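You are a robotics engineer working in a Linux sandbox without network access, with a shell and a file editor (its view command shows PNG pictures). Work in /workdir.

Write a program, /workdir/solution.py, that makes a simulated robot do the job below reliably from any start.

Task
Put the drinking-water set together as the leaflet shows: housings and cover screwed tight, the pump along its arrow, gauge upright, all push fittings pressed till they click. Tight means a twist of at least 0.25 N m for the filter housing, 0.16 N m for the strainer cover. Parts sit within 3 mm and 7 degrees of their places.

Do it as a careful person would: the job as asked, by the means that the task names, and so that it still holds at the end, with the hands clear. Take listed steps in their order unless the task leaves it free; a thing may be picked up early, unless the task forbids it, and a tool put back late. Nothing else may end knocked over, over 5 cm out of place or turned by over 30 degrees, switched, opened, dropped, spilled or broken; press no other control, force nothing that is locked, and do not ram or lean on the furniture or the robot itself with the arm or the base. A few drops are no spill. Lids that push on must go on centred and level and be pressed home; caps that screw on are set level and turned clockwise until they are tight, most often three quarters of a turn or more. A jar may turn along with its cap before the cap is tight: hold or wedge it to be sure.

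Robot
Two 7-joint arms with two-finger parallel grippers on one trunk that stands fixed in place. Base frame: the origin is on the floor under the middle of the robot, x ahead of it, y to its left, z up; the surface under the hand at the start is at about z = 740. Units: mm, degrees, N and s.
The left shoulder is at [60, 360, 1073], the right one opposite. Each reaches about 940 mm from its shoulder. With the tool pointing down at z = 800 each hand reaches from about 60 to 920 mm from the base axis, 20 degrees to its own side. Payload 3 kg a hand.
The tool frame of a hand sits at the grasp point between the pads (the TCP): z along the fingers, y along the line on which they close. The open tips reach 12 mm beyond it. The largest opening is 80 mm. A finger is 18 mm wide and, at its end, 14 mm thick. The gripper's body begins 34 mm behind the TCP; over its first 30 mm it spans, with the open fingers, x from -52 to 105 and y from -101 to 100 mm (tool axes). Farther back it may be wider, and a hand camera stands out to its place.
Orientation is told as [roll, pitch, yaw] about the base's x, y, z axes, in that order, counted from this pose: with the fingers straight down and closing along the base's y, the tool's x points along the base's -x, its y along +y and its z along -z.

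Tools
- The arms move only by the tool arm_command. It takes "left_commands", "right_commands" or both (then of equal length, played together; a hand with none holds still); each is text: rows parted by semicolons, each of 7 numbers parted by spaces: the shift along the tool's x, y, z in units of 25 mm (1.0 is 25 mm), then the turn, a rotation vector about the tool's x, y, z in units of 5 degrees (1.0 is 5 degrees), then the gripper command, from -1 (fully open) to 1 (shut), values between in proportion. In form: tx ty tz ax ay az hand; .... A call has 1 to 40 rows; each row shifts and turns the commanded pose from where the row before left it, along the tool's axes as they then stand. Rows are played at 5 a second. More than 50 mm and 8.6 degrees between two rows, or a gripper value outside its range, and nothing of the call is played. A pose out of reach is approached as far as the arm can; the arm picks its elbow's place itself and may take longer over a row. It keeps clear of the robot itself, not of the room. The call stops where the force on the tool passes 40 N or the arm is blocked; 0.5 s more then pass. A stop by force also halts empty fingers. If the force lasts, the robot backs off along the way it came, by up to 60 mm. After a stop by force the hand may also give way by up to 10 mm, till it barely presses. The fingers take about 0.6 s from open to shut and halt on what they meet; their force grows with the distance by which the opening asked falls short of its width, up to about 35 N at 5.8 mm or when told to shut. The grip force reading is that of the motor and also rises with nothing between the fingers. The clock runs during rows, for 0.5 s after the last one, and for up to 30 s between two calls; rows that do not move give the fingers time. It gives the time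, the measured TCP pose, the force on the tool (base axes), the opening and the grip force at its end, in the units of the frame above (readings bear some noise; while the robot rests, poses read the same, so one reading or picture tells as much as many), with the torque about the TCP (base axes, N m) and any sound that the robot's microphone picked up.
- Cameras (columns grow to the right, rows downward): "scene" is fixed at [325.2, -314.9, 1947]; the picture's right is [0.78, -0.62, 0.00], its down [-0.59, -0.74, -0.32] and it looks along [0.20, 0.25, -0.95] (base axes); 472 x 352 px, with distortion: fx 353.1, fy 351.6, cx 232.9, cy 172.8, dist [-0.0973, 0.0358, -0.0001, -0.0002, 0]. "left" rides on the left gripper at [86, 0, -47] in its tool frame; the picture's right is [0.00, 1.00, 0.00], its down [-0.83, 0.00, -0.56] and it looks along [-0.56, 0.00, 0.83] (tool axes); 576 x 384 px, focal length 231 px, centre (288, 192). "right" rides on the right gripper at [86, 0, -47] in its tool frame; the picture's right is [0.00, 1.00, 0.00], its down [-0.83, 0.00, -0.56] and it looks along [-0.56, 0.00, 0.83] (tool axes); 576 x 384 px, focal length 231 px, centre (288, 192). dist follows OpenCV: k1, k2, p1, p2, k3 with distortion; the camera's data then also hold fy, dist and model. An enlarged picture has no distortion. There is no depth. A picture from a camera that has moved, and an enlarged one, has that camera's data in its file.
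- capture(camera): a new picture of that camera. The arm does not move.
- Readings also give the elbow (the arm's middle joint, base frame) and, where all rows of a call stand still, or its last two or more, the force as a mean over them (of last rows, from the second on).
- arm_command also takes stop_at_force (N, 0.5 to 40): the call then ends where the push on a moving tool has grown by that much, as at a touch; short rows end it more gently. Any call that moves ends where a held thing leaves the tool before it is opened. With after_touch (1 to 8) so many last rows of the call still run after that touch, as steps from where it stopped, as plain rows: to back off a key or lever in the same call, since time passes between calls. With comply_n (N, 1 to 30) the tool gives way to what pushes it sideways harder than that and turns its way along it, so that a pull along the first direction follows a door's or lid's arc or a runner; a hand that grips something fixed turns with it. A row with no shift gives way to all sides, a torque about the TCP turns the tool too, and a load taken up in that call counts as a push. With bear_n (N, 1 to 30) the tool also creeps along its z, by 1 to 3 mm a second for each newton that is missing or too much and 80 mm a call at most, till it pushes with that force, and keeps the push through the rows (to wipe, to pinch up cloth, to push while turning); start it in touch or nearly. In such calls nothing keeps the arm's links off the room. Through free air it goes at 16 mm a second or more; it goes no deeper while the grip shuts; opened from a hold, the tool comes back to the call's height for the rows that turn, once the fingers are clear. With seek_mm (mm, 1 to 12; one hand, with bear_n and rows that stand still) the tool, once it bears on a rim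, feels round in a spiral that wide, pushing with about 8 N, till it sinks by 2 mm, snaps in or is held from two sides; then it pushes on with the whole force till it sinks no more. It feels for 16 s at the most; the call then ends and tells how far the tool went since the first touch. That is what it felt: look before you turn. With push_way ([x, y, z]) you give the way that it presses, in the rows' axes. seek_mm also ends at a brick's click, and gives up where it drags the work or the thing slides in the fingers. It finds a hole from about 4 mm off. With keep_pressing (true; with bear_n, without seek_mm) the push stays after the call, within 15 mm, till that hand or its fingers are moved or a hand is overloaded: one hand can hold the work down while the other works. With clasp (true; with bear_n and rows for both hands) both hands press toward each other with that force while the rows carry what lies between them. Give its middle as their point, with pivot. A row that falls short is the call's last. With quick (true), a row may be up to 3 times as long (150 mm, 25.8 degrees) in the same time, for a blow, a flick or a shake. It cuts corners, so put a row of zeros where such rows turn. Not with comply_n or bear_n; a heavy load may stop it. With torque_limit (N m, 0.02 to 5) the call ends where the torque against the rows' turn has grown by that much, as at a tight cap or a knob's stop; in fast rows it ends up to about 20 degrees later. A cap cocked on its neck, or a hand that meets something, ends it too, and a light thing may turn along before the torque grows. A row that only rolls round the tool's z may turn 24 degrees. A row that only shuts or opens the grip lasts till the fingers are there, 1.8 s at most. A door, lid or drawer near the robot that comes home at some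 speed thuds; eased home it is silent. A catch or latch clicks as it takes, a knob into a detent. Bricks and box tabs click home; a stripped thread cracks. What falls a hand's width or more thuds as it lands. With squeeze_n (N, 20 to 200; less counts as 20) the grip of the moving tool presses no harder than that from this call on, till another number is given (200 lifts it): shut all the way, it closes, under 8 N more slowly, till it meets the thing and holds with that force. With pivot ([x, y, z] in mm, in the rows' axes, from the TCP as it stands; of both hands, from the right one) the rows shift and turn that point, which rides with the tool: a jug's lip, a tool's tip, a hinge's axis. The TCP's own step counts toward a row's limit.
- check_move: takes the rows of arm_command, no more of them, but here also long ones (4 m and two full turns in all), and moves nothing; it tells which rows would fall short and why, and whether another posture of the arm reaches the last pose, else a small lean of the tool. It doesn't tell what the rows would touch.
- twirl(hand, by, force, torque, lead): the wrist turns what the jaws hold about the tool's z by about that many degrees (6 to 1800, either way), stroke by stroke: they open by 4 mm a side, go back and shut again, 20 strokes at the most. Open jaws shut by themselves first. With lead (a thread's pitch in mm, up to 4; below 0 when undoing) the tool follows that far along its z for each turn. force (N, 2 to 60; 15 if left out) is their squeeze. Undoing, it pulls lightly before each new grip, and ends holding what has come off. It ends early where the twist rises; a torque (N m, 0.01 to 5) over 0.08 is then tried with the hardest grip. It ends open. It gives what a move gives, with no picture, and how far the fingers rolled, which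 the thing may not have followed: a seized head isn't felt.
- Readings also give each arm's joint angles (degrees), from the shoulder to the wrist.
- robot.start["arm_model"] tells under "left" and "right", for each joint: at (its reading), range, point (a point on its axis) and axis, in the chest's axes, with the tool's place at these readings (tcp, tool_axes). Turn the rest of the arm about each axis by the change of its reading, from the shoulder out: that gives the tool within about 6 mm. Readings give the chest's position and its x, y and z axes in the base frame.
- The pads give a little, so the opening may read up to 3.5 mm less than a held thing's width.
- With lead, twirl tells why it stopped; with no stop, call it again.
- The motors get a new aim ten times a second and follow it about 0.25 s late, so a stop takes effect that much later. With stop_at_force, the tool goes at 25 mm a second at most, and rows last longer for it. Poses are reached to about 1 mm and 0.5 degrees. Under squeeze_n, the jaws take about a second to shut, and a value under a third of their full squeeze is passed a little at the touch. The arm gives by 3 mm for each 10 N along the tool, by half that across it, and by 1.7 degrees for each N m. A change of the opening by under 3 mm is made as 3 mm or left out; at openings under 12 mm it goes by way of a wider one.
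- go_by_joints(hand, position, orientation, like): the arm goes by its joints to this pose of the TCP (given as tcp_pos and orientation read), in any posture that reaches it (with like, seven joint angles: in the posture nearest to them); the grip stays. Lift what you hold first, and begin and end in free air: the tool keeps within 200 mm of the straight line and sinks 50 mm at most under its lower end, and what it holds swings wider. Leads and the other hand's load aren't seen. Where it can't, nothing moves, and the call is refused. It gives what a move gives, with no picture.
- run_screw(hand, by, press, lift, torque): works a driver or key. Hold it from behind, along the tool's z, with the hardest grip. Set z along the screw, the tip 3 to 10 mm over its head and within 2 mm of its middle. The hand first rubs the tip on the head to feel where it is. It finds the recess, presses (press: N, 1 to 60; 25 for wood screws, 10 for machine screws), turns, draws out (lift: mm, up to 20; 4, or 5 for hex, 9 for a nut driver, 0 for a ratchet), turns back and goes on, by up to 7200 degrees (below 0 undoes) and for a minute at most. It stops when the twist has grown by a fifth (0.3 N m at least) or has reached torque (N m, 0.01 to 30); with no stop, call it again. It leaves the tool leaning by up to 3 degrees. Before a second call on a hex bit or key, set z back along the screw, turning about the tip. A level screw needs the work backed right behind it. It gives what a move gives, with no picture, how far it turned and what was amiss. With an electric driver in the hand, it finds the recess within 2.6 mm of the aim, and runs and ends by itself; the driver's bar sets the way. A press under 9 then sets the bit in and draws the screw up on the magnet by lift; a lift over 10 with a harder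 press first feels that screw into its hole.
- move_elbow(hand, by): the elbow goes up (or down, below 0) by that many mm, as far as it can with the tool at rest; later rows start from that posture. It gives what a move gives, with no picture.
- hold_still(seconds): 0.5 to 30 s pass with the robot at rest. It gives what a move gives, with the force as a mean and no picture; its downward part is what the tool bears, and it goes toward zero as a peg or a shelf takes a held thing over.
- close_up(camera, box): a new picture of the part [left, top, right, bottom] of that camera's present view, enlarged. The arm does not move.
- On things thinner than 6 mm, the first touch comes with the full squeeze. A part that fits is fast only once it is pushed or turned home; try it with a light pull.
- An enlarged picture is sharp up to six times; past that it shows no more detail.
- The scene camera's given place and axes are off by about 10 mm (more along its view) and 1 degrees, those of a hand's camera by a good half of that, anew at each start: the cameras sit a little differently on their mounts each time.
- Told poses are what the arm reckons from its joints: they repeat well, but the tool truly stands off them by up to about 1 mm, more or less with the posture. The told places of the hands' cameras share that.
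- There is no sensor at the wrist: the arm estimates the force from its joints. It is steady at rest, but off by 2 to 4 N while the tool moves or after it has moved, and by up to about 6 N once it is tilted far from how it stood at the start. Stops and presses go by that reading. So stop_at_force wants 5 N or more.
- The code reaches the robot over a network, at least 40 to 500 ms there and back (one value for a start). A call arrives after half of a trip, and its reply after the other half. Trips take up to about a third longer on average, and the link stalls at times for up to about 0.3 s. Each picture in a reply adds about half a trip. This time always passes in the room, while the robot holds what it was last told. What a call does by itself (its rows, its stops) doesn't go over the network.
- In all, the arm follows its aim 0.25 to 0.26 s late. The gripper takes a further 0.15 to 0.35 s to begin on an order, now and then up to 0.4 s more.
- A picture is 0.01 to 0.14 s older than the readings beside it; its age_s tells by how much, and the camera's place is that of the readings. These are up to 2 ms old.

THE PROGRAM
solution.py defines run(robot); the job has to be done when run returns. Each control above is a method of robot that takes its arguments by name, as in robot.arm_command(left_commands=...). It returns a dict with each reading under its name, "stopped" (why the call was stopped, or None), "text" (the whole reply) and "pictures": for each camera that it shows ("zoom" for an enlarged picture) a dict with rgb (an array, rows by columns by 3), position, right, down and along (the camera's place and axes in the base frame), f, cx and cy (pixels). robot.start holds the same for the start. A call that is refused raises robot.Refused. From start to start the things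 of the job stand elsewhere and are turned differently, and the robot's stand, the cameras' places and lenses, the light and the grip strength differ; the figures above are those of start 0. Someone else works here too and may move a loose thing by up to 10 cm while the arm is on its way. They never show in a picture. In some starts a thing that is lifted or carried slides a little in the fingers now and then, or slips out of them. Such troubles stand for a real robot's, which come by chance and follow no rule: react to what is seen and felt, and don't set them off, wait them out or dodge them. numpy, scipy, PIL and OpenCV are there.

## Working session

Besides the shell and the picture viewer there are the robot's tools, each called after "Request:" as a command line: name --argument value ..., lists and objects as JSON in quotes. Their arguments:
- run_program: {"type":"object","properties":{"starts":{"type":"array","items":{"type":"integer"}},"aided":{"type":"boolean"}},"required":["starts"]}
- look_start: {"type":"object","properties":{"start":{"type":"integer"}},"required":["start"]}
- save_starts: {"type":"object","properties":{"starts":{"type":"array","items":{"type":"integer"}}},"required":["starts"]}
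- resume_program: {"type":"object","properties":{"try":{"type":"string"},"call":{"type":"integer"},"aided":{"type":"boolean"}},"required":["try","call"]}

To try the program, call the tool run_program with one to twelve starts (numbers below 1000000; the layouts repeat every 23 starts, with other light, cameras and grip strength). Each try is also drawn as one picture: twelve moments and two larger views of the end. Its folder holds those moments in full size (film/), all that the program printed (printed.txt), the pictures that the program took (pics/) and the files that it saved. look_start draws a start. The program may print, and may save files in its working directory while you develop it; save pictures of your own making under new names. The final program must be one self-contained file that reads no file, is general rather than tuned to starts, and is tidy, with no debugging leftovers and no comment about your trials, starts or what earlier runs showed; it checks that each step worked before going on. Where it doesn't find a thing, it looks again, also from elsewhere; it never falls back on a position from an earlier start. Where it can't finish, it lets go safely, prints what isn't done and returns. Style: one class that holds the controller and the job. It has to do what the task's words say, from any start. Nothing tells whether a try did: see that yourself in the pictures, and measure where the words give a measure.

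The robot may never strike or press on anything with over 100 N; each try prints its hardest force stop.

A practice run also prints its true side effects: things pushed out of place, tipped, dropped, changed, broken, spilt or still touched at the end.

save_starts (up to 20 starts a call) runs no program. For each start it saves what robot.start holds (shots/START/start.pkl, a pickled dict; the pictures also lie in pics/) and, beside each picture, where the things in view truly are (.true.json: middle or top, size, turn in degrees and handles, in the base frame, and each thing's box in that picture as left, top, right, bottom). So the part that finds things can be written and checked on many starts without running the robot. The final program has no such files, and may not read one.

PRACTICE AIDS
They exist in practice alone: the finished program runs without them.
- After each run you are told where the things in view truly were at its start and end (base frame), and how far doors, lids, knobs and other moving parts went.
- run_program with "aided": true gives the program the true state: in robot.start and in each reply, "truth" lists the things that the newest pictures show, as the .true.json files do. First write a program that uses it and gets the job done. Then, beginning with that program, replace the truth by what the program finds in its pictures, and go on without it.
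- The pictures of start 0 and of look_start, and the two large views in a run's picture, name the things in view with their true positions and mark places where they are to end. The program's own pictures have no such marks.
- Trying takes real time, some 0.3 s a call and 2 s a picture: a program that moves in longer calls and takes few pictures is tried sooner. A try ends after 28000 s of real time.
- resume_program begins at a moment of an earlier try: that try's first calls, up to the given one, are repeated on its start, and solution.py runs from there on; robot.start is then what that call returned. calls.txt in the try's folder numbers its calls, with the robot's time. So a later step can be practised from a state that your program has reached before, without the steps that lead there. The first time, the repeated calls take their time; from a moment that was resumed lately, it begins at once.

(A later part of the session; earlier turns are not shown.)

```bash
cd /workdir; cat src/00_head.py src/10_geom.py src/20_models.py
```

```text
"""Puts the drinking-water set together as its leaflet shows.

Parts are found and measured by fitting their shapes to the hand cameras' pictures. A small planner
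picks grasps, and regrasps on the table, that the arms reach without touching anything else.
Units are mm, degrees and N; poses are 4 x 4 matrices in the base frame.
"""
from itertools import islice
from types import SimpleNamespace as Record

import cv2
import numpy as np
from scipy.optimize import least_squares
from scipy.spatial.transform import Rotation

# ---------------------------------------------------------------- poses

X, Y, Z = np.eye(3)
DOWN = np.diag([-1.0, 1.0, -1.0])
inverse = np.linalg.inv


def turn(vector):
    """Rotation matrix (or matrices) of a rotation vector in degrees."""
    return Rotation.from_rotvec(np.radians(vector)).as_matrix()


def turn_of(matrix):
    return np.degrees(Rotation.from_matrix(matrix).as_rotvec())


def pose(place=(0, 0, 0), axes=np.eye(3)):
    place, axes = np.asarray(place, float), np.asarray(axes, float)
    result = np.zeros(np.broadcast_shapes(place.shape[:-1], axes.shape[:-2]) + (4, 4))
    result[..., :3, :3], result[..., :3, 3], result[..., 3, 3] = axes, place, 1
    return result


def carry(frame, points):
    """Points of a frame (or of each of many frames) in the frame's parent."""
    points = np.asarray(points, float)
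    place = frame[..., :3, 3] if points.ndim == 1 else frame[..., None, :3, 3]
    return points @ np.swapaxes(frame[..., :3, :3], -1, -2) + place


def shifted(frame, by):
    return pose(frame[..., :3, 3] + by, frame[..., :3, :3])


def nudge(step):
    """The small motion [shift, turn]."""
    return pose(step[:3], turn(step[3:6]))


def norm(vectors):
    return np.linalg.norm(vectors, axis=-1)


def unit(vectors):
    return vectors / np.maximum(norm(vectors), 1e-9)[..., None]


def angle_between(a, b):
    return np.degrees(np.arccos(np.clip(np.sum(unit(a) * unit(b), -1), -1, 1)))


def is_near(a, b, distance, angle):
    """Whether two poses differ by no more than a distance and an angle."""
    return norm(a[:3, 3] - b[:3, 3]) <= distance and norm(turn_of(a[:3, :3].T @ b[:3, :3])) <= angle


def heading(vector):
    return np.degrees(np.arctan2(vector[..., 1], vector[..., 0]))


def wrap(angle):
    return (angle + 180) % 360 - 180


# ---------------------------------------------------------------- shapes

def rod(colour, radius, start, end, at=(0, 0), axis=2, taper=None, rims=(0, 1)):
    """A cylinder along a main axis; with taper, the radius at its end, a cone."""
    radii = radius, radius if taper is None else taper
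    centre = np.insert(np.array(at, float), axis, (start + end) / 2)
    half = np.insert(np.full(2, float(max(radii))), axis, (end - start) / 2)
    ends = [circle(radii[i], np.insert(np.array(at, float), axis, (start, end)[i]), axis) for i in (0, 1)]
    return Record(colour=colour, centre=centre, half=half, axis=axis, radii=radii,
                  rims=[ends[i] for i in rims], corners=np.vstack(ends))


def block(colour, xs, ys, zs):
    low, high = np.array([xs, ys, zs], float).T
    corners = np.where(np.indices((2, 2, 2)).reshape(3, -1).T, high, low)
    return Record(colour=colour, centre=(low + high) / 2, half=(high - low) / 2, axis=None, corners=corners)


def circle(radius, centre, axis=2, count=24):
    angles = np.linspace(0, 2 * np.pi, count, endpoint=False)
    return np.insert(radius * np.c_[np.cos(angles), np.sin(angles)], axis, 0, axis=1) + centre


def spot(colour, radius, centre, facing=1):
    """A round mark or hole on a level face."""
    return Record(colour=colour, corners=circle(radius, centre), facing=facing, round=True)


def patch(colour, corners, height):
    """A flat mark on an upper face."""
    corners = np.array([(x, y, height) for x, y in corners], float)
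    return Record(colour=colour, corners=corners, facing=1, round=False)


def along_line(a, b, spacing):
    count = max(2, int(round(norm(b - a) / spacing)))
    return a + (np.arange(count)[:, None] + 0.5) / count * (b - a), np.tile(unit(b - a), (count, 1))


def along_circle(corners, spacing):
    centre = corners.mean(0)
    u, v = corners[0] - centre, corners[len(corners) // 4] - centre
    angles = np.linspace(0, 2 * np.pi, max(10, int(round(2 * np.pi * norm(u) / spacing))), endpoint=False)[:, None]
    return centre + np.cos(angles) * u + np.sin(angles) * v, unit(np.cos(angles) * v - np.sin(angles) * u)


def shape(solids, marks=(), spacing=2.0, clear=False):
    """A rigid thing of solids and flat marks, with points and tangents along its fixed edges."""
    edges = []
    for solid in solids:
        if solid.axis is None:
            edges += [along_line(solid.corners[i], solid.corners[i | bit], spacing)
                      for i in range(8) for bit in (1, 2, 4) if not i & bit]
        else:
            edges += [along_circle(rim, spacing) for rim in solid.rims]
    for mark in marks:
        mark.bearer = np.argmin([distance_to([solid], mark.corners).max() for solid in solids])
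        if mark.round:
            edges.append(along_circle(mark.corners, spacing))
        else:
            edges += [along_line(a, b, spacing) for a, b in zip(mark.corners, np.roll(mark.corners, 1, 0))]
    hull = np.vstack([solid.corners for solid in solids])
    low, high = hull.min(0), hull.max(0)
    return Record(solids=solids, marks=marks, spacing=spacing, clear=clear, hull=hull,
                  middle=(low + high) / 2, reach=norm(hull - (low + high) / 2).max(),
                  points=np.vstack([e[0] for e in edges]), tangents=np.vstack([e[1] for e in edges]))


def crossing(solid, starts, rays, shrink=0.0):
    """How far along each ray it enters a solid and how far it leaves it; it misses where the first is greater."""
    starts, rays, half = starts - solid.centre, rays + 1e-7, np.maximum(solid.half - shrink, 0.05)
    a, b = (-half - starts) / rays, (half - starts) / rays
    enter, leave = np.minimum(a, b).max(-1), np.maximum(a, b).min(-1)
    if solid.axis is not None:
        s, d = np.delete(starts, solid.axis, -1), np.delete(rays, solid.axis, -1)
        square = (d * d).sum(-1)
        nearest = -(s * d).sum(-1) / square
        room = (min(solid.radii) - shrink) ** 2 - ((s + nearest[..., None] * d) ** 2).sum(-1)
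        span = np.sign(room) * np.sqrt(np.abs(room) / square)
        enter, leave = np.maximum(enter, nearest - span), np.minimum(leave, nearest + span)
    return enter, leave


def hidden(solids, points, eye):
    """Which points have one of the solids between themselves and the eye."""
    result = np.zeros(len(points), bool)
    for solid in solids:
        enter, leave = crossing(solid, points, eye - points, 0.3)
        result |= np.maximum(enter, 0) < np.minimum(leave, 1)
    return result


def outline(model, eye):
    """Points and tangents of a shape's edges and of its round solids' flanks as seen from the eye."""
    points, tangents = [model.points], [model.tangents]
    for solid in model.solids:
        if solid.axis is None or solid.half[solid.axis] < 0.9:
            continue
        axis = np.eye(3)[solid.axis]
        toward = (eye - solid.centre) * (1 - axis)
        cosine = np.mean(solid.radii) / max(norm(toward), 1e-6)
        if cosine < 0.9:
            for side in (-1, 1):
                out = cosine * unit(toward) + side * np.sqrt(1 - cosine ** 2) * np.cross(axis, unit(toward))
                line = along_line(solid.centre - axis * solid.half + solid.radii[0] * out,
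                                  solid.centre + axis * solid.half + solid.radii[1] * out, model.spacing)
                points.append(line[0])
                tangents.append(line[1])
    return np.vstack(points), np.vstack(tangents)


def distance_to(solids, points):
    """Signed distance of points from the nearest of the solids."""
    result = np.full(points.shape[:-1], np.inf)
    for solid in solids:
        offset = np.abs(points - solid.centre)
        if solid.axis is None:
            excess = offset - solid.half
        else:
            u, v = (i for i in range(3) if i != solid.axis)
            excess = np.stack([np.hypot(offset[..., u], offset[..., v]) - max(solid.radii),
                               offset[..., solid.axis] - solid.half[solid.axis]], -1)
        result = np.minimum(result, norm(np.maximum(excess, 0)) + np.minimum(excess.max(-1), 0))
    return result


# ---------------------------------------------------------------- the set

TABLE = 740.0
PLATE_TOP = TABLE + 23
BACK, FRONT = 42.0, -45.0
HEADS = [(BACK, 88.0), (BACK, 0.0), (BACK, -88.0)]
STRAINER, GAUGE_SOCKET, INLET, OUTLET = (FRONT, 137.0), (FRONT, -140.0), (BACK, 152.0), (BACK, -152.0)
RISERS = [(FRONT, 83.0), (FRONT, -83.0)]


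def arrow(x, half, neck, barb, shaft, height):
    """A red arrow that points along -y."""
    side = [(x + barb, -neck), (x + shaft, -neck), (x + shaft, half)]
    return patch("red", [(x, -half)] + side + [(2 * x - u, v) for u, v in side[::-1]], height)


def plate_shape():
    """The base plate: origin in the middle of its top, x away from the robot."""
    solids = [block("white", (-84.5, 84.5), (-179.3, 179.3), (-23, 0))]
    marks = []
    for at in HEADS:
        solids += [rod("white", 21, 0, 21, at), rod("white", 5, 21, 36, at, rims=()),
                   rod("white", 5, 36, 39, at, taper=3, rims=(1,))]
    solids += [rod("white", 13.9, 0, 12.6, STRAINER), rod("white", 8, 12.6, 24, STRAINER, rims=()),
               rod("white", 8, 24, 27, STRAINER, taper=6.2, rims=(1,))]
    for at, height in ((INLET, 20), (OUTLET, 20), (GAUGE_SOCKET, 20), (RISERS[0], 50), (RISERS[1], 50)):
        solids.append(rod("grey", 8.8, 0, height, at))
        marks.append(spot("black", 4.8, (*at, height)))
    for side in (-1, 1):
        solids += [block("grey", sorted((FRONT + side * 23, FRONT + side * 26)), (-47, 47), (0, 8)),
                   block("grey", (FRONT - 23, FRONT + 23), sorted((side * 44, side * 47)), (0, 8))]
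    return shape(solids, marks, 3.0)


def tube_shape(colour, radius, bore, height, side=None, hole="black"):
    solids = [rod(side or colour, radius, 0, height)]
    marks = [spot(colour, radius, (0, 0, height)), spot(colour, radius, (0, 0, 0), -1)] if side else []
    return shape(solids, marks + [spot(hole, bore, (0, 0, height)), spot(hole, bore, (0, 0, 0), -1)])


def cup_shape(radius, bore, height):
    return shape([rod("clear", radius, 0, height - 2.3), rod("clear", radius, height - 2.3, height, taper=radius - 3.6, rims=(1,)),
                  rod("clear", bore, 0, height - 4.9)], clear=True)


def stem(at=(0, 0)):
    return [rod("white", 3.3, 0, 2.2, at, taper=4.6), rod("white", 4.6, 2.2, 14, at, rims=(1,))]


def pump_shape():
    solids = [block("black", (-22, 22), (-43, 43), (0, 4)), block("black", (-17.5, 17.5), (10, 42), (4, 30)),
              rod("grey", 13, -40, 10, (0, 19.5), axis=1), block("black", (-11, 11), (-40, 40), (29, 36))]
    solids += [rod("grey", 9, 36, 50, (0, y)) for y in (-28, 28)]
    marks = [spot("black", 4.9, (0, y, 50)) for y in (-28, 28)]
    marks += [patch("white", [(-9.3, -17.3), (9.3, -17.3), (9.3, 17.3), (-9.3, 17.3)], 36), arrow(0, 15.4, 1.8, 8.1, 2.5, 36)]
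    return shape(solids, marks)


def link_shape():
    solids = [rod("blue", 5, -13.4, 13.4, (0, 30), axis=1, rims=())]
    for side in (-1, 1):
        at = (0, side * 27.5)
        solids += stem(at) + [rod("white", 8, 14, 36.7, at), rod("white", 8, 36.7, 39, at, taper=5.5, rims=(1,)),
                              rod("white", 7.5, *sorted((side * 13.4, side * 27.5)), (0, 30), axis=1, rims=(int(side < 0),))]
    return shape(solids, spacing=1.5)


def tail_shape(colour):
    barbs = [rod(colour, 5.5, z, z + 5, taper=4.4) for z in (32, 37, 42)]
    return shape(stem() + [rod(colour, 9, 14, 28), rod(colour, 4.4, 28, 32, rims=(0,))] + barbs, spacing=1.0)


def gauge_shape():
    solids = stem() + [rod("grey", 7, 14, 22.5), rod("black", 19, 22.5, 37.5), rod("black", 19, 37.5, 39, taper=17.1, rims=())]
    label = patch("blue", [(-15.2, -4.8), (-10.2, -4.8), (-10.2, 4.8), (-15.2, 4.8)], 39)
    needle = patch("black", [(0.4, 0.4), (-0.4, -0.4), (-11.2, 10.6), (-10.6, 11.2)], 39)
    return shape(solids, [spot("white", 17.1, (0, 0, 39)), spot("black", 2, (0, 0, 39)), label, needle], 1.2)


PLATE = plate_shape()
UPRIGHT, LYING, OVERTURNED = np.eye(3), turn(90 * Y), turn(180 * Y)


def grasps(width, opening, ways, offset=0.0, turns=(0,), roll=0, cost=0.0, ease=10, at=(0, 0, 0)):
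    """Tool poses in a part's frame. ways: leans from the part's axis, each with the TCP's height on that axis.

    From leans of 35 degrees on, the TCP stands off the axis, so that the fingertips clear the table when the part lies.
    """
    return [Record(frame=pose(at, turn(spin * Z)) @ pose((-offset * (lean > 35), 0, height), turn(-lean * Y) @ DOWN @ turn((flip + roll) * Z)),
                   width=width, opening=opening, release=min(width + ease, opening), cost=cost)
            for lean, height in ways for spin in turns for flip in (0, 180)]


def kind(name, model, rests, spins=1, level=TABLE, solids=None, holds=(), lays=1, squeeze=200, presses=()):
    """A sort of thing.

    rests: the ways it can lie, the usual one first; lays: how many of them it may be put down in;
    spins: how often it repeats about its z; level: what it is expected on; holds: its grasps;
    presses: the points by which it is pressed home; plain: the share of its edges that has to show for it to count as seen.
    """
    return Record(name=name, shape=model, rests=rests, spins=spins, level=level, solids=solids or model.solids,
                  holds=holds, lays=lays, squeeze=squeeze, presses=presses, plain=0.22 if model.clear else 0.3)


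ROUND = 24
BASE = kind("base plate", PLATE, [UPRIGHT])
LEAFLET = kind("leaflet", shape([block("paper", (0, 1), (-211, 211), (0, 302))], spacing=6), [turn(30 * Y)],
               solids=[block("paper", (-2, 150), (-216, 216), (-2, 306))])
BOARD = kind("board", shape([block("wood", (-48.5, 48.5), (-101.5, 101.5), (0, 17))], spacing=4), [UPRIGHT], 2)
RACK = kind("rack", shape([block("wood", (-123, 123), ys, (0, 8)) for ys in ((-15, -9), (9, 15))], spacing=4), [UPRIGHT], 2)
RING = kind("seal ring", tube_shape("red", 29, 22.8, 5, hole="grey"), [UPRIGHT], ROUND, TABLE + 8,
            holds=grasps(42, 70, [(0, 6.2), (15, 8), (30, 9), (44, 9)], ease=24) + grasps(42, 70, [(0, 13.6), (15, 15.5)], cost=6, ease=24))
CARTRIDGES = [kind(colour + " cartridge", tube_shape(colour, 17, 5.56, 70, side), [UPRIGHT, LYING], ROUND, squeeze=20,
                   holds=grasps(34, 54, [(0, 55), (15, 55), (30, 55), (45, 54), (58, 52), (90, 35)])
                   + grasps(34, 43, [(0, 60), (20, 62), (45, 60), (90, 35), (125, 16)], 4, cost=2))
              for colour, side in (("white", "pale"), ("black", None), ("orange", None))]
HOUSING = kind("filter housing", cup_shape(27.5, 23, 105), [LYING, UPRIGHT, OVERTURNED], ROUND, lays=2,
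               holds=grasps(55, 78, [(0, 88), (20, 88), (42, 86), (55, 84), (90, 52)])
               + grasps(55, 66, [(42, 86), (65, 80), (90, 52), (90, 25), (90, 80), (115, 25), (138, 19)], 6, cost=2))
MESH = kind("strainer mesh", tube_shape("black", 11.4, 8.8, 34), [UPRIGHT, LYING], ROUND, squeeze=20,
            holds=grasps(23, 44, [(0, 27), (15, 28), (30, 29), (45, 26), (90, 17)], 5.5)
            + grasps(23, 31, [(0, 36), (20, 37), (45, 31), (90, 17), (130, 10)], 5.5, cost=2))
COVER = kind("strainer cover", cup_shape(20, 15, 56), [LYING, UPRIGHT, OVERTURNED], ROUND, lays=2,
             holds=grasps(40, 62, [(0, 46), (20, 44), (42, 42), (55, 40), (90, 28)])
             + grasps(40, 50, [(42, 42), (65, 36), (90, 28), (115, 20), (138, 14)], 6, cost=2) + grasps(56, 70, [(90, 28)], 13, roll=90, cost=3))
PUMP = kind("pump", pump_shape(), [UPRIGHT, turn(99 * Y), turn(-99 * Y)], presses=[(0, 0, 36)],
            holds=grasps(74, 80, [(0, 49.5)]) + grasps(74, 80, [(15, 51), (30, 52), (48, 52)], 7, (0, 180), cost=0.5)
            + grasps(22, 48, [(0, 42), (15, 43), (30, 44)], turns=(90, -90), cost=2)
            + grasps(18, 40, [(48, 52)], 6, range(0, 181, 30), cost=5, at=(0, -28, 0))
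            + grasps(18, 40, [(48, 52)], 6, range(180, 361, 30), cost=5, at=(0, 28, 0)))
LINK = kind("link pipe", link_shape(), [LYING, UPRIGHT, OVERTURNED], 2, presses=[(0, 0, 35), (0, 27.5, 39), (0, -27.5, 39)],
            holds=grasps(71, 80, [(0, 30), (40, 28), (48, 28), (56, 28), (72, 27), (108, 24), (130, 23)], 9) + grasps(71, 80, [(90, 26)], 6)
            + grasps(12, 28, [(90, 30)], 6, roll=90, cost=2) + grasps(12, 28, [(90, 30)], 10, turns=(-35, -18, 18, 35), roll=90, cost=3))
TAILS = [kind(colour + " hose tail", tail_shape(colour), [LYING, UPRIGHT, OVERTURNED], ROUND, presses=[(0, 0, 47)],
              holds=grasps(18, 40, [(0, 30), (40, 25), (48, 25), (56, 25), (72, 23), (108, 20), (130, 19)], 8) + grasps(18, 40, [(90, 21)], 5)
              + grasps(18, 26, [(45, 25), (90, 21), (130, 19)], 8, cost=2) + grasps(47, 60, [(90, 23.5)], 9, roll=90, cost=3))
         for colour in ("blue", "green")]
GAUGE = kind("gauge", gauge_shape(), [UPRIGHT, OVERTURNED, LYING, turn(55 * Y)], presses=[(0, 0, 39)],
             holds=grasps(38, 58, [(0, 33)], turns=range(0, 180, 15)) + grasps(38, 58, [(18, 34), (34, 35), (50, 35)], turns=range(0, 360, 20), cost=0.3)
             + grasps(38, 58, [(90, 30), (140, 28)], cost=2))


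def fitting(sort, at, seat, entry, finish=None, torque=0.0, release=None):
    """A step of the leaflet. Heights of the part's foot over the plate: at home, at first contact, where it is let go and where it lands."""
    release = seat if release is None else release
    return Record(sort=sort, at=at, seat=seat, entry=entry, finish=finish, torque=torque, release=release,
                  landing={"screw": release, "press": release - 1}.get(finish, seat))


STEPS = ([fitting(RING, HEADS[i], 0, 39, "tuck", release=16) for i in (2, 0, 1)]
         + [fitting(sort, at, 21, 39) for sort, at in zip(CARTRIDGES, HEADS)]
         + [fitting(HOUSING, at, 6, 91, "screw", 0.5, release=15) for at in HEADS]
         + [fitting(MESH, STRAINER, 15, 27), fitting(COVER, STRAINER, 1, 49, "screw", 0.35, release=10), fitting(PUMP, (FRONT, 0), 1, 8, "press", release=2)]
         + [fitting(LINK, (FRONT, y), 37, 52, "press", release=41) for y in (55.5, -55.5)]
         + [fitting(sort, at, 6, 20, "press", release=10) for sort, at in zip(TAILS + [GAUGE], (INLET, OUTLET, GAUGE_SOCKET))])
STEPS = [Record(**vars(step), number=number) for number, step in enumerate(STEPS)]
THREAD_PITCH, RING_SQUASHED = 3.0, 35.5


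def last_step(sort):
    return [step for step in STEPS if step.sort is sort][-1]


def finger_solids(opening, margin=0.0):
    """The two fingers in the tool's frame."""
    return [block("hand", (-width - margin, width + margin), sorted((side * (opening / 2 + inner - margin), side * (opening / 2 + outer + margin))),
                  (back - margin, front + margin))
            for side in (-1, 1) for width, inner, outer, back, front in ((9, 0, 14, -8, 12), (10, 2, 21, -22, -8), (11, 7, 27, -36, -22))]
```

```bash
cd /workdir; cat src/30_fit.py src/40_find.py
```

```text
# ---------------------------------------------------------------- fitting shapes to edges

TONES = np.array([[0.30, 0.59, 0.11], [0.9, -0.75, -0.15], [-0.3, -0.6, 0.9]], np.float32)


def make_view(picture, mount):
    """A picture with its camera's pose, corrected by the mount's error."""
    axes = np.array([picture["right"], picture["down"], picture["along"]]).T
    told = pose(picture["position"], Rotation.from_matrix(axes).as_matrix())
    rgb = np.asarray(picture["rgb"], np.float32)
    return Record(told=told, camera=told @ mount, f=picture["f"], centre=np.array([picture["cx"], picture["cy"]]) - 0.5,
                  rgb=rgb, tones=cv2.GaussianBlur(rgb @ TONES.T, (0, 0), 0.7), blockers=[])


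def pixels(view, points, camera=None):
    camera = view.camera if camera is None else camera
    local = (points - camera[:3, 3]) @ camera[:3, :3]
    return view.centre + view.f * local[..., :2] / np.maximum(local[..., 2:], 1)


def on_level(view, spots, height):
    """Where the rays through pixels meet a level."""
    spots = (np.asarray(spots, float) - view.centre) / view.f
    rays = np.concatenate([spots, np.ones_like(spots[..., :1])], -1) @ view.camera[:3, :3].T
    eye = view.camera[:3, 3]
    return eye + rays * (height - eye[2]) / np.minimum(rays[..., 2:], -1e-3)


def in_picture(view, spots, border=3):
    return np.all((spots > border) & (spots < np.array(view.rgb.shape[1::-1]) - 1 - border), -1)


def blocked(view, points):
    """Which points lie behind one of the view's blockers (solids and their pose)."""
    result = np.zeros(len(points), bool)
    for solids, frame in view.blockers:
        back = inverse(frame)
        result |= hidden(solids, carry(back, points), carry(back, view.camera[:3, 3]))
    return result


def seen_edges(view, model, frame):
    """The visible edge points of a shape at a pose, with their pixels and normals in the picture."""
    eye = carry(inverse(frame), view.camera[:3, 3])
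    points, tangents = outline(model, eye)
    spots = pixels(view, carry(frame, points))
    along = pixels(view, carry(frame, points + 0.1 * tangents)) - spots
    scale = view.f / norm(points - eye)
    keep = in_picture(view, spots) & (norm(along) > 0.03 * scale)
    if not model.clear:
        keep[keep] = ~hidden(model.solids, points[keep], eye)
    keep[keep] = ~blocked(view, carry(frame, points[keep]))
    return Record(points=points[keep], spots=spots[keep], normals=unit(along[keep])[:, ::-1] * (1, -1),
                  scale=view.f / norm(model.middle - eye), keep=keep)


def find_steps(view, edges, span, contrast):
    """For each edge point the offsets (mm) and weights of the clearest colour steps along its normal."""
    stride = max(0.5, span * edges.scale / 40)
    offsets = np.arange(-span * edges.scale - 3 * stride - 2, span * edges.scale + 3 * stride + 2, stride)
    line = edges.spots[:, None] + offsets[:, None] * edges.normals[:, None]
    profile = 0
    for side in (-2, -1, 0, 1, 2):
        grid = (line + side * max(0.7, stride) * edges.normals[:, None, ::-1] * (1, -1)).astype(np.float32)
        profile = profile + cv2.remap(view.tones, grid, None, cv2.INTER_LINEAR, borderMode=cv2.BORDER_REPLICATE) / 5
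    gap = max(1, int(round(1 / stride)))
    slope = norm(profile[:, 2 * gap:] - profile[:, :-2 * gap])
    before, here, after = slope[:, :-2], slope[:, 1:-1], slope[:, 2:]
    peaks = np.where((here > before) & (here >= after), here, 0)
    fine = 0.5 * (before - after) / np.minimum(before - 2 * here + after, -1e-6)
    places = (offsets[gap + 1:-gap - 1] + stride * np.clip(fine, -1, 1)) / edges.scale
    best = np.argsort(-peaks, 1)[:, :5]
    strength = np.take_along_axis(peaks, best, 1) / np.clip(profile[..., :1].mean(1) / 100, 0.45, 1)
    return np.take_along_axis(places, best, 1), strength ** 2 / (strength ** 2 + contrast ** 2)


def agreement(places, weights, offsets, width):
    return weights * np.exp(-0.5 * ((places - offsets[..., None]) / width) ** 2)


def fit_edges(views, model, arrange, spread, spans=(6, 3, 1.5), contrast=12.0, guesses=300, start=None):
    """Finds the parameters at which a shape's edges lie on colour steps in all views.

    arrange(parameters, view) gives the shape's pose and the camera's; the parameters are expected
    within their spread of zero. Returns them, their uncertainty and the share of edges that agree.
    """
    spread = np.asarray(spread, float)
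    values, random = np.zeros(len(spread)) if start is None else start, np.random.default_rng(0)
    result = Record(values=values, doubt=np.diag(spread ** 2), score=0.0, count=0)
    for stage, span in enumerate(spans):
        rates, places, weights, floor = [], [], [], []
        for view in views:
            frame, camera = arrange(values, view)
            edges = seen_edges(Record(**{**vars(view), "camera": camera}), model, frame)
            if len(edges.points) < 4:
                continue
            columns = []
            for step in np.diag(spread):
                frame, camera = arrange(values + 1e-3 * step, view)
                moved = pixels(view, carry(frame, edges.points), camera) - edges.spots
                columns.append((moved * edges.normals).sum(1) / edges.scale * 1e3)
            found = find_steps(view, edges, span, contrast)
            rates.append(np.array(columns).T)
            places.append(found[0])
            weights.append(found[1])
            floor.append(np.full(len(edges.points), 0.5 / edges.scale))
        if not rates:
            return result
        rates, places, weights, floor = (np.concatenate(x) for x in (rates, places, weights, floor))
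        so_far, change = values / spread, np.zeros(len(spread))
        if stage == 0 and guesses:
            trials = random.normal(size=(guesses, len(spread))) * random.uniform(0, 1.3, (guesses, 1))
            some = slice(None, None, max(1, len(rates) // 400))
            marks = agreement(places[some], weights[some], trials @ rates[some].T, span / 5).max(2).mean(1)
            change = trials[np.argmax(marks - 0.004 * (trials ** 2).sum(1))]
        for width in np.geomspace(span / 4, span / 8, 8):
            width = np.hypot(width, floor)
            likely = agreement(places, weights, rates @ change, width[:, None])
            share = likely / (likely.sum(1, keepdims=True) + 0.25)
            trust = 0.15 / width ** 2
            matrix = rates.T @ (rates * (trust * share.sum(1))[:, None]) + np.eye(len(spread))
            change = np.linalg.solve(matrix, rates.T @ (trust * (share * places).sum(1)) - so_far)
        values = values + change * spread
        score = agreement(places, weights, rates @ change, np.hypot(0.3, floor)[:, None]).max(1).mean()
        result = Record(values=values, doubt=np.linalg.inv(matrix) * np.outer(spread, spread), score=score, count=len(rates))
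    return result


def fit_pose(views, model, frame, spread, axes=None, pivot=None, **options):
    """Fits a shape's pose near a guess; spread is for shifts and turns along the axes, about the pivot."""
    spread = np.maximum(np.asarray(spread, float), 1e-3)
    about = pose(carry(frame, model.middle) if pivot is None else pivot, np.eye(3) if axes is None else axes)
    local = inverse(about) @ frame
    result = fit_edges(views, model, lambda values, view: (about @ nudge(values) @ local, view.camera), spread, **options)
    result.frame = about @ nudge(result.values) @ local
    return result


# ---------------------------------------------------------------- finding things

def plan_view(view, height, low, high, step):
    """The picture as laid on a level, rows along x and columns along y; where it is valid; the points."""
    xs, ys = (np.arange(a, b, step) for a, b in zip(low, high))
    points = np.stack([*np.meshgrid(xs, ys, indexing="ij"), np.full((len(xs), len(ys)), height)], -1)
    spots = pixels(view, points).astype(np.float32)
    valid = in_picture(view, spots) & (cv2.remap(covered(view), spots, None, cv2.INTER_NEAREST) == 0)
    return cv2.remap(view.rgb, spots, None, cv2.INTER_LINEAR), valid, points


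def fill(image, spots, value):
    spots = np.clip(spots, -4000, 4000)
    cv2.fillConvexPoly(image, cv2.convexHull(np.round(spots * 8).astype(np.int32)), value, shift=3)


def covered(view):
    """The pixels that the view's blockers cover."""
    mask = np.zeros(view.rgb.shape[:2], np.uint8)
    for solids, frame in view.blockers:
        for solid in solids:
            fill(mask, pixels(view, carry(frame, solid.corners)), 1)
    return mask


def find_plate(view):
    """A first guess of the plate's pose, from its pale outline and the dark frame of its tray."""
    step = 3.0
    plan, valid, points = plan_view(view, PLATE_TOP, (380, -600), (960, 500), step)
    pale = np.where(valid, np.log(plan.min(2) + 20), np.nan)
    grid = np.stack([*np.meshgrid(*[np.arange(-75, 76) * step] * 2, indexing="ij"), np.zeros((151, 151))], -1)
    rises = {(axis, sign): cv2.dilate(np.clip(np.nan_to_num(np.roll(pale, sign, axis) - np.roll(pale, -sign, axis)), 0, 0.15), np.ones((4, 4)))
             for axis in (0, 1) for sign in (-1, 1)}
    best, frame = 0.0, None
    for yaw in range(-16, 17, 2):
        score = 0
        for centre, half in (((0, 0), PLATE.solids[0].half[:2]), ((FRONT, 0), (23, 44))):
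            local = (grid @ turn(yaw * Z))[..., :2] - centre
            for (axis, sign), rise in rises.items():
                line = (np.abs(sign * local[..., axis] - half[axis]) < step / 2) & (np.abs(local[..., 1 - axis]) < half[1 - axis])
                score = score + cv2.filter2D(rise, -1, np.float32(line) / line.sum(), borderType=cv2.BORDER_CONSTANT)
        if score.max() > best:
            best, frame = score.max(), pose(points.reshape(-1, 3)[score.argmax()], turn(yaw * Z))
    return frame


MOUNT_SPREAD = np.array([7, 7, 7, 0.6, 0.6, 0.6])


def calibrate(views, plate):
    """The plate's pose and the error of a camera's mount, from views of the plate from several sides."""
    fits = [fit_pose([view], PLATE, plate, (10, 10, 6, 0.7, 0.7, 1.2), spans=(20, 10, 5, 3), guesses=1500) for view in views]
    good = [(view, fit) for view, fit in zip(views, fits) if fit.score > 0.42]
    if len(good) < 3:
        return None

    def arrange(values, view):
        return plate @ nudge(values[:6]), view.told @ nudge(values[6:])

    def misses(values):
        gaps = [carry(inverse(arrange(values, view)[1]) @ arrange(values, view)[0], PLATE.hull[:8])
                - carry(inverse(view.camera) @ fit.frame, PLATE.hull[:8]) for view, fit in good]
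        return np.r_[np.ravel(gaps) / 2, values / spread]

    spread = np.r_[20, 20, 0.5, 0.1, 0.1, 3, MOUNT_SPREAD]
    rough = least_squares(misses, np.zeros(12)).x
    fit = fit_edges([view for view, _ in good], PLATE, arrange, spread, spans=(4, 3, 2), start=rough, guesses=0)
    return Record(plate=plate @ nudge(fit.values[:6]), mount=nudge(fit.values[6:]), score=fit.score, values=fit.values, doubt=fit.doubt)


def resting(model, axes, middle, level):
    """The pose of a shape with these axes that rests on a level, its middle over a point."""
    place = np.append(middle[:2] - (axes @ model.middle)[:2], level - (model.hull @ axes[2]).min())
    return pose(place, axes)


def ramp(values, low, high):
    return np.clip((values - low) / (high - low), 0, 1)


COLOURS = ["grey", "red", "orange", "wood", "blue", "green", "white", "black", "clear", "paper"]


def paint(view, bench):
    """Gives a view, for each pixel, how much it is of each colour (-1 to 1), judged against the bare table."""
    logs = np.log(cv2.GaussianBlur(view.rgb, (0, 0), 0.8) + 8)
    tones = np.stack([logs.mean(2), logs[..., 0] - logs[..., 1], logs[..., 2] - logs[..., 1]], -1)
    small = cv2.resize(tones, None, fx=0.125, fy=0.125, interpolation=cv2.INTER_NEAREST)
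    grid = np.stack(np.meshgrid(*(np.arange(n) * 8 for n in small.shape[1::-1])), -1)
    ground = on_level(view, grid, TABLE)[..., :2]
    over = np.all((ground > bench[0]) & (ground < bench[1]), -1)
    view.free = (cv2.resize(np.uint8(over), tones.shape[1::-1], interpolation=cv2.INTER_NEAREST) > 0) & (covered(view) == 0)
    bare, u, v = view.free[::8, ::8], *np.moveaxis(grid / grid[-1, -1] * 2 - 1, -1, 0)
    terms = np.stack([u ** i * v ** j for i in range(5) for j in range(5 - i)], -1)
    table = usual = np.median(small[bare] if bare.sum() > 20 else small.reshape(-1, 3), 0)
    for leeway in (3, 2, 1.5, 1, 1, 1, 1):
        weight = (bare * np.exp(-(((small - table) / (0.2, 0.03, 0.04) / leeway) ** 2).sum(-1)))[..., None]
        weighted = (terms * weight).reshape(-1, terms.shape[-1]).T
        smooth = usual + terms @ np.linalg.solve(weighted @ terms.reshape(weighted.T.shape) + 0.1 * np.eye(len(weighted)),
                                                 weighted @ (small - usual).reshape(-1, 3))
        table = smooth + cv2.GaussianBlur((small - smooth) * weight, (0, 0), 6) / (cv2.GaussianBlur(weight, (0, 0), 6)[..., None] + 0.02)
    light, a, b = np.moveaxis(tones - cv2.resize(table, tones.shape[1::-1]), -1, 0)
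    vivid = np.hypot(a, b)
    red = ramp(a + 1.5 * b, 0.15, 0.4) * ramp(a, 0.3, 0.55)
    teal = cv2.GaussianBlur(np.clip(-a - 0.25 * np.maximum(b, 0), -0.02, 0.08), (0, 0), 1.5)
    streaks = cv2.GaussianBlur(np.abs(light - cv2.GaussianBlur(light, (0, 0), 2)), (0, 0), 2)
    teal += np.clip(streaks - 1.3 * np.percentile(streaks, 30), 0, 0.012) * ramp(teal, -0.002, 0.006)
    shares = [0.5 + 0 * a, red, ramp(a, 0.2, 0.42) * ramp(-b, 0.15, 0.35) * (1 - red), ramp(a, 0.09, 0.17) * ramp(-b, 0.15, 0.25) * (1 - red),
              ramp(b - a, 0.3, 0.55) * ramp(-a, 0.05, 0.2) * ramp(b, 0.1, 0.25), ramp(-a, 0.12, 0.25) * ramp(-b, 0.12, 0.25),
              ramp(light, 0.05, 0.28) * ramp(vivid, 0.2, 0.12), ramp(-light, 0.25, 0.5) * ramp(vivid, 0.55, 0.35),
              ramp(teal, 0.008, 0.03) * ramp(np.abs(light), 0.6, 0.4) * ramp(vivid, 0.35, 0.25),
              ramp(a - b, 0.04, 0.1) * ramp(vivid, 0.35, 0.25)]
    view.colours = np.float32(np.stack(shares) * 2 - 1)


def render(view, model, frame, size, corner=(0, 0), scale=1.0):
    """The number of the colour that a shape shows in each pixel of a part of the picture; 255 beside it."""
    image = np.full(size[::-1], 255, np.uint8)
    eye = carry(inverse(frame), view.camera[:3, 3])
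    for i in np.argsort([-norm(solid.centre - eye) for solid in model.solids]):
        marks = [mark for mark in model.marks if mark.bearer == i and (eye[2] - mark.corners[0, 2]) * mark.facing > 0]
        for face in [model.solids[i]] + marks:
            colour = face.colour.replace("pale", "grey" if abs(frame[2, 2]) > 0.5 else "white")
            fill(image, (pixels(view, carry(frame, face.corners)) - corner) * scale, COLOURS.index(colour))
    return image


def evidence(views, model, frame):
    """How far the colours speak for a shape at a pose: in mm2 of its seen area, and as a share of that area."""
    gains, areas = 0.0, 0.0
    for view in views:
        spots = pixels(view, carry(frame, model.hull))
        scale = view.f / max((carry(frame, model.middle) - view.camera[:3, 3]) @ view.camera[:3, 2], 30)
        border = int(min(2 + 4 * scale, 25))
        low = np.maximum(spots.min(0).astype(int) - border, 0)
        high = np.minimum(spots.max(0).astype(int) + border + 1, view.rgb.shape[1::-1])
        window = slice(low[1], high[1]), slice(low[0], high[0])
        if np.any(high - low < 4) or not view.free[window].any():
            continue
        labels, free = render(view, model, frame, high - low, low), view.free[window]
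        inside = np.uint8(labels < 255)
        counts = np.bincount((labels * inside).ravel(), minlength=len(COLOURS))
        counts[0] = 0
        if not counts.any():
            continue
        colours = view.colours[(slice(None), *window)]
        weights = (np.minimum(np.sqrt(counts.max() / np.maximum(counts, 1)), 3) * (counts > 0))[labels * inside] * free
        around = (cv2.dilate(inside, np.ones((2 * border - 1,) * 2)) > cv2.dilate(inside, np.ones((3, 3)))) & free
        gain = (np.take_along_axis(colours, (labels * inside)[None], 0)[0] * weights).sum()
        gains += (gain - 0.7 * np.maximum(colours[counts > 0].max(0)[around], 0).sum()) / max(scale, 1.0) ** 2
        areas += weights.sum() / max(scale, 1.0) ** 2
    return Record(gain=gains, share=gains / (areas + 0.1 * model.reach ** 2))


def top_points(model, axes):
    """Points on the upper side of a resting shape, counted from its middle's foot, and their colours."""
    frame = resting(model, axes, np.zeros(2), 0)
    above = Record(camera=pose(1e4 * Z, DOWN), f=1e4, centre=np.array([150.0, 150.0]))
    labels = render(above, model, frame, (300, 300))
    inner = (cv2.erode(labels, np.ones((3, 3))) == cv2.dilate(labels, np.ones((3, 3)))) & (labels > 0) & (labels < 255)
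    spots = np.random.default_rng(0).permutation(np.argwhere(inner))[:40]
    columns = on_level(above, spots[:, ::-1], 0)[:, None] + np.arange(120, 0, -1)[:, None] * Z
    first = np.argmax(distance_to(model.solids, carry(inverse(frame), columns)) < 0.5, 1)
    return columns[np.arange(len(spots)), first], labels[tuple(spots.T)]


def search(views, sort, rests, level, area, count=5):
    """Poses within the arms' range at which the views' colours speak for a thing of that sort."""
    step, model = 3.0, sort.shape
    grid = np.stack(np.meshgrid(*(np.arange(a, b, step) for a, b in zip(*area)), indexing="ij"), -1)
    rim_width = int(model.reach / step) + 2
    layers = {}

    def layer(colour, height):
        if (colour, height) not in layers:
            total, seen = 0, 0
            for view in views:
                spots = np.float32(pixels(view, np.dstack([grid, np.full(grid.shape[:2], level + height)])))
                free = cv2.remap(np.float32(view.free), spots, None, cv2.INTER_NEAREST)
                total, seen = total + free * cv2.remap(view.colours[colour], spots, None, cv2.INTER_LINEAR), seen + free
            layers[colour, height] = np.pad(total / np.maximum(seen, 1), rim_width)
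        return layers[colour, height]

    found = []
    for rest in rests:
        points, labels = top_points(model, rest)
        heights = np.round(points[:, 2] / 5) * 5
        repeats = sort.spins if abs(rest[2, 2]) > 0.99 else 1
        yaws = np.arange(0, 360 / repeats, np.clip(500 / model.reach, 3, 15))
        scores, guesses = [], []
        for yaw in yaws:
            shifts = np.round(points @ turn(-yaw * Z) / step).astype(int) + rim_width
            scores.append(sum(layer(label, height)[i:i + grid.shape[0], j:j + grid.shape[1]]
                              for (i, j, _), label, height in zip(shifts, labels, heights)) / len(points))
        best, which = np.max(scores, 0) * (shoulder_distance(grid) < 960), np.argmax(scores, 0)
        for _ in range(3 * count):
            cell = np.unravel_index(best.argmax(), best.shape)
            if best[cell] < 0.05:
                break
            for back in (0, 180)[:1 + (repeats == 1)]:
                guesses.append(resting(model, turn((yaws[which[cell]] + back) * Z) @ rest, grid[cell], level))
            best[norm(grid - grid[cell]) < 0.6 * model.reach] = -1
        guesses = sorted((frame for frame in guesses if gap(views[0], model, frame) > -9), key=lambda frame: -evidence(views, model, frame).share)
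        hits = (climb(views, model, frame) for frame in guesses)
        found += islice((hit for hit in hits if gap(views[0], model, hit.frame) > -6), count)
    return [hit for hit in found if hit.share > 0.1]


def gap(view, model, frame):
    """How far a shape at a pose keeps from the view's blockers."""
    return min(distance_to(solids, carry(inverse(place) @ frame, model.hull)).min() for solids, place in view.blockers)


def climb(views, model, frame):
    """Shifts and turns a resting pose for as long as its colours fit better."""
    best = evidence(views, model, frame)
    for size in (5.0, 2.0):
        for stride in np.diag([size, size, 0, 0, 0, 60 * size / model.reach])[[0, 1, 5] * 2]:
            for way in (stride, -stride):
                for _ in range(8):
                    about = pose(carry(frame, model.middle))
                    moved = about @ nudge(way) @ inverse(about) @ frame
                    mark = evidence(views, model, moved)
                    if mark.gain <= best.gain + 1:
                        break
                    frame, best = moved, mark
    return Record(frame=frame, **vars(best))


ROUGH = (3, 3, 0.6, 0.2, 0.2, 5)


def on_table(sort, frame):
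    """A measured pose, raised if it lies under the table's top."""
    return shifted(frame, max(0, TABLE - carry(frame, sort.shape.hull)[:, 2].min()) * Z)


def fit_part(views, sort, frame, spread, spans=(5, 2.5, 1.5), **options):
    return fit_pose(views, sort.shape, frame, spread, spans=spans, contrast=5 if sort.shape.clear else 12, **options)


def fit_twins(views, sort, frame, spread, **options):
    """The best fits near a pose and, where there is one, near the reversed pose that is easily taken for it."""
    middle, swap = pose(sort.shape.middle), X if sort.shape.clear else Z if sort is PUMP else None
    twins = [frame] + ([] if swap is None else [frame @ middle @ pose(axes=turn(180 * swap)) @ inverse(middle)])
    slides = (0, -4, 4) if sort.shape.clear and abs(frame[2, 2]) < 0.5 else (0,)
    return [max((fit_part(views, sort, twin @ pose(slide * Z), spread, **options) for slide in slides), key=lambda fit: fit.score)
            for twin in twins]


def face_label(view, frame):
    """A gauge's pose, turned to where the blue label shows on its dial."""
    ring = np.array([circle(radius, (0, 0, 39), count=120) for radius in (11.5, 12.7, 14)])
    red, _, blue = cv2.remap(view.rgb, np.float32(pixels(view, carry(frame, ring))), None, cv2.INTER_LINEAR).mean(0).T
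    blueness = np.maximum(blue - red - np.median(blue - red) - 10, 0) ** 2
    return frame @ pose(axes=turn(heading(-blueness @ ring[1]) * Z)) if blueness.sum() > 1000 else frame


def match(views, sort, rests, level, area):
    """The pose that colours and edges speak for most, and whether it is beyond doubt; None if nothing fits."""
    hits = search(views, sort, rests, level, area)
    for hit in hits:
        fit = fit_part(views, sort, hit.frame, ROUGH, (6, 3), guesses=100)
        hit.frame, hit.score = fit.frame, fit.score
        hit.sure = hit.score > 0.2 and hit.share > 0.45 if sort.shape.clear else hit.score > 0.31 and hit.share + hit.score > 0.66
    best = max(hits, key=lambda hit: hit.share + 1.5 * hit.score, default=None)
    if best:
        fits = fit_twins(views, sort, best.frame, ROUGH, guesses=100)[:1 + sort.shape.clear]
        best.frame = on_table(sort, max(fits, key=lambda fit: fit.score).frame)
    return best


def find_leaflet(views, plate):
    """The leaflet's pose; it leans somewhere behind the plate."""
    guesses = [plate @ pose((x, y, TABLE - PLATE_TOP), LEAFLET.rests[0]) for x in range(120, 360, 40) for y in range(-240, 241, 60)]
    best = max(guesses, key=lambda frame: evidence(views, LEAFLET.shape, frame).gain)
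    return fit_part(views, LEAFLET, climb(views, LEAFLET.shape, best).frame, (6, 6, 0.1, 0.1, 0.1, 2), (12, 6, 3))


def set_aside(views, solids, frame):
    """Keeps the pixels of a known thing out of later searches."""
    for view in views:
        mask = np.zeros(view.free.shape, np.uint8)
        for solid in solids:
            fill(mask, pixels(view, carry(frame, solid.corners)), 1)
        view.free &= cv2.dilate(mask, np.ones((3, 3))) == 0
```

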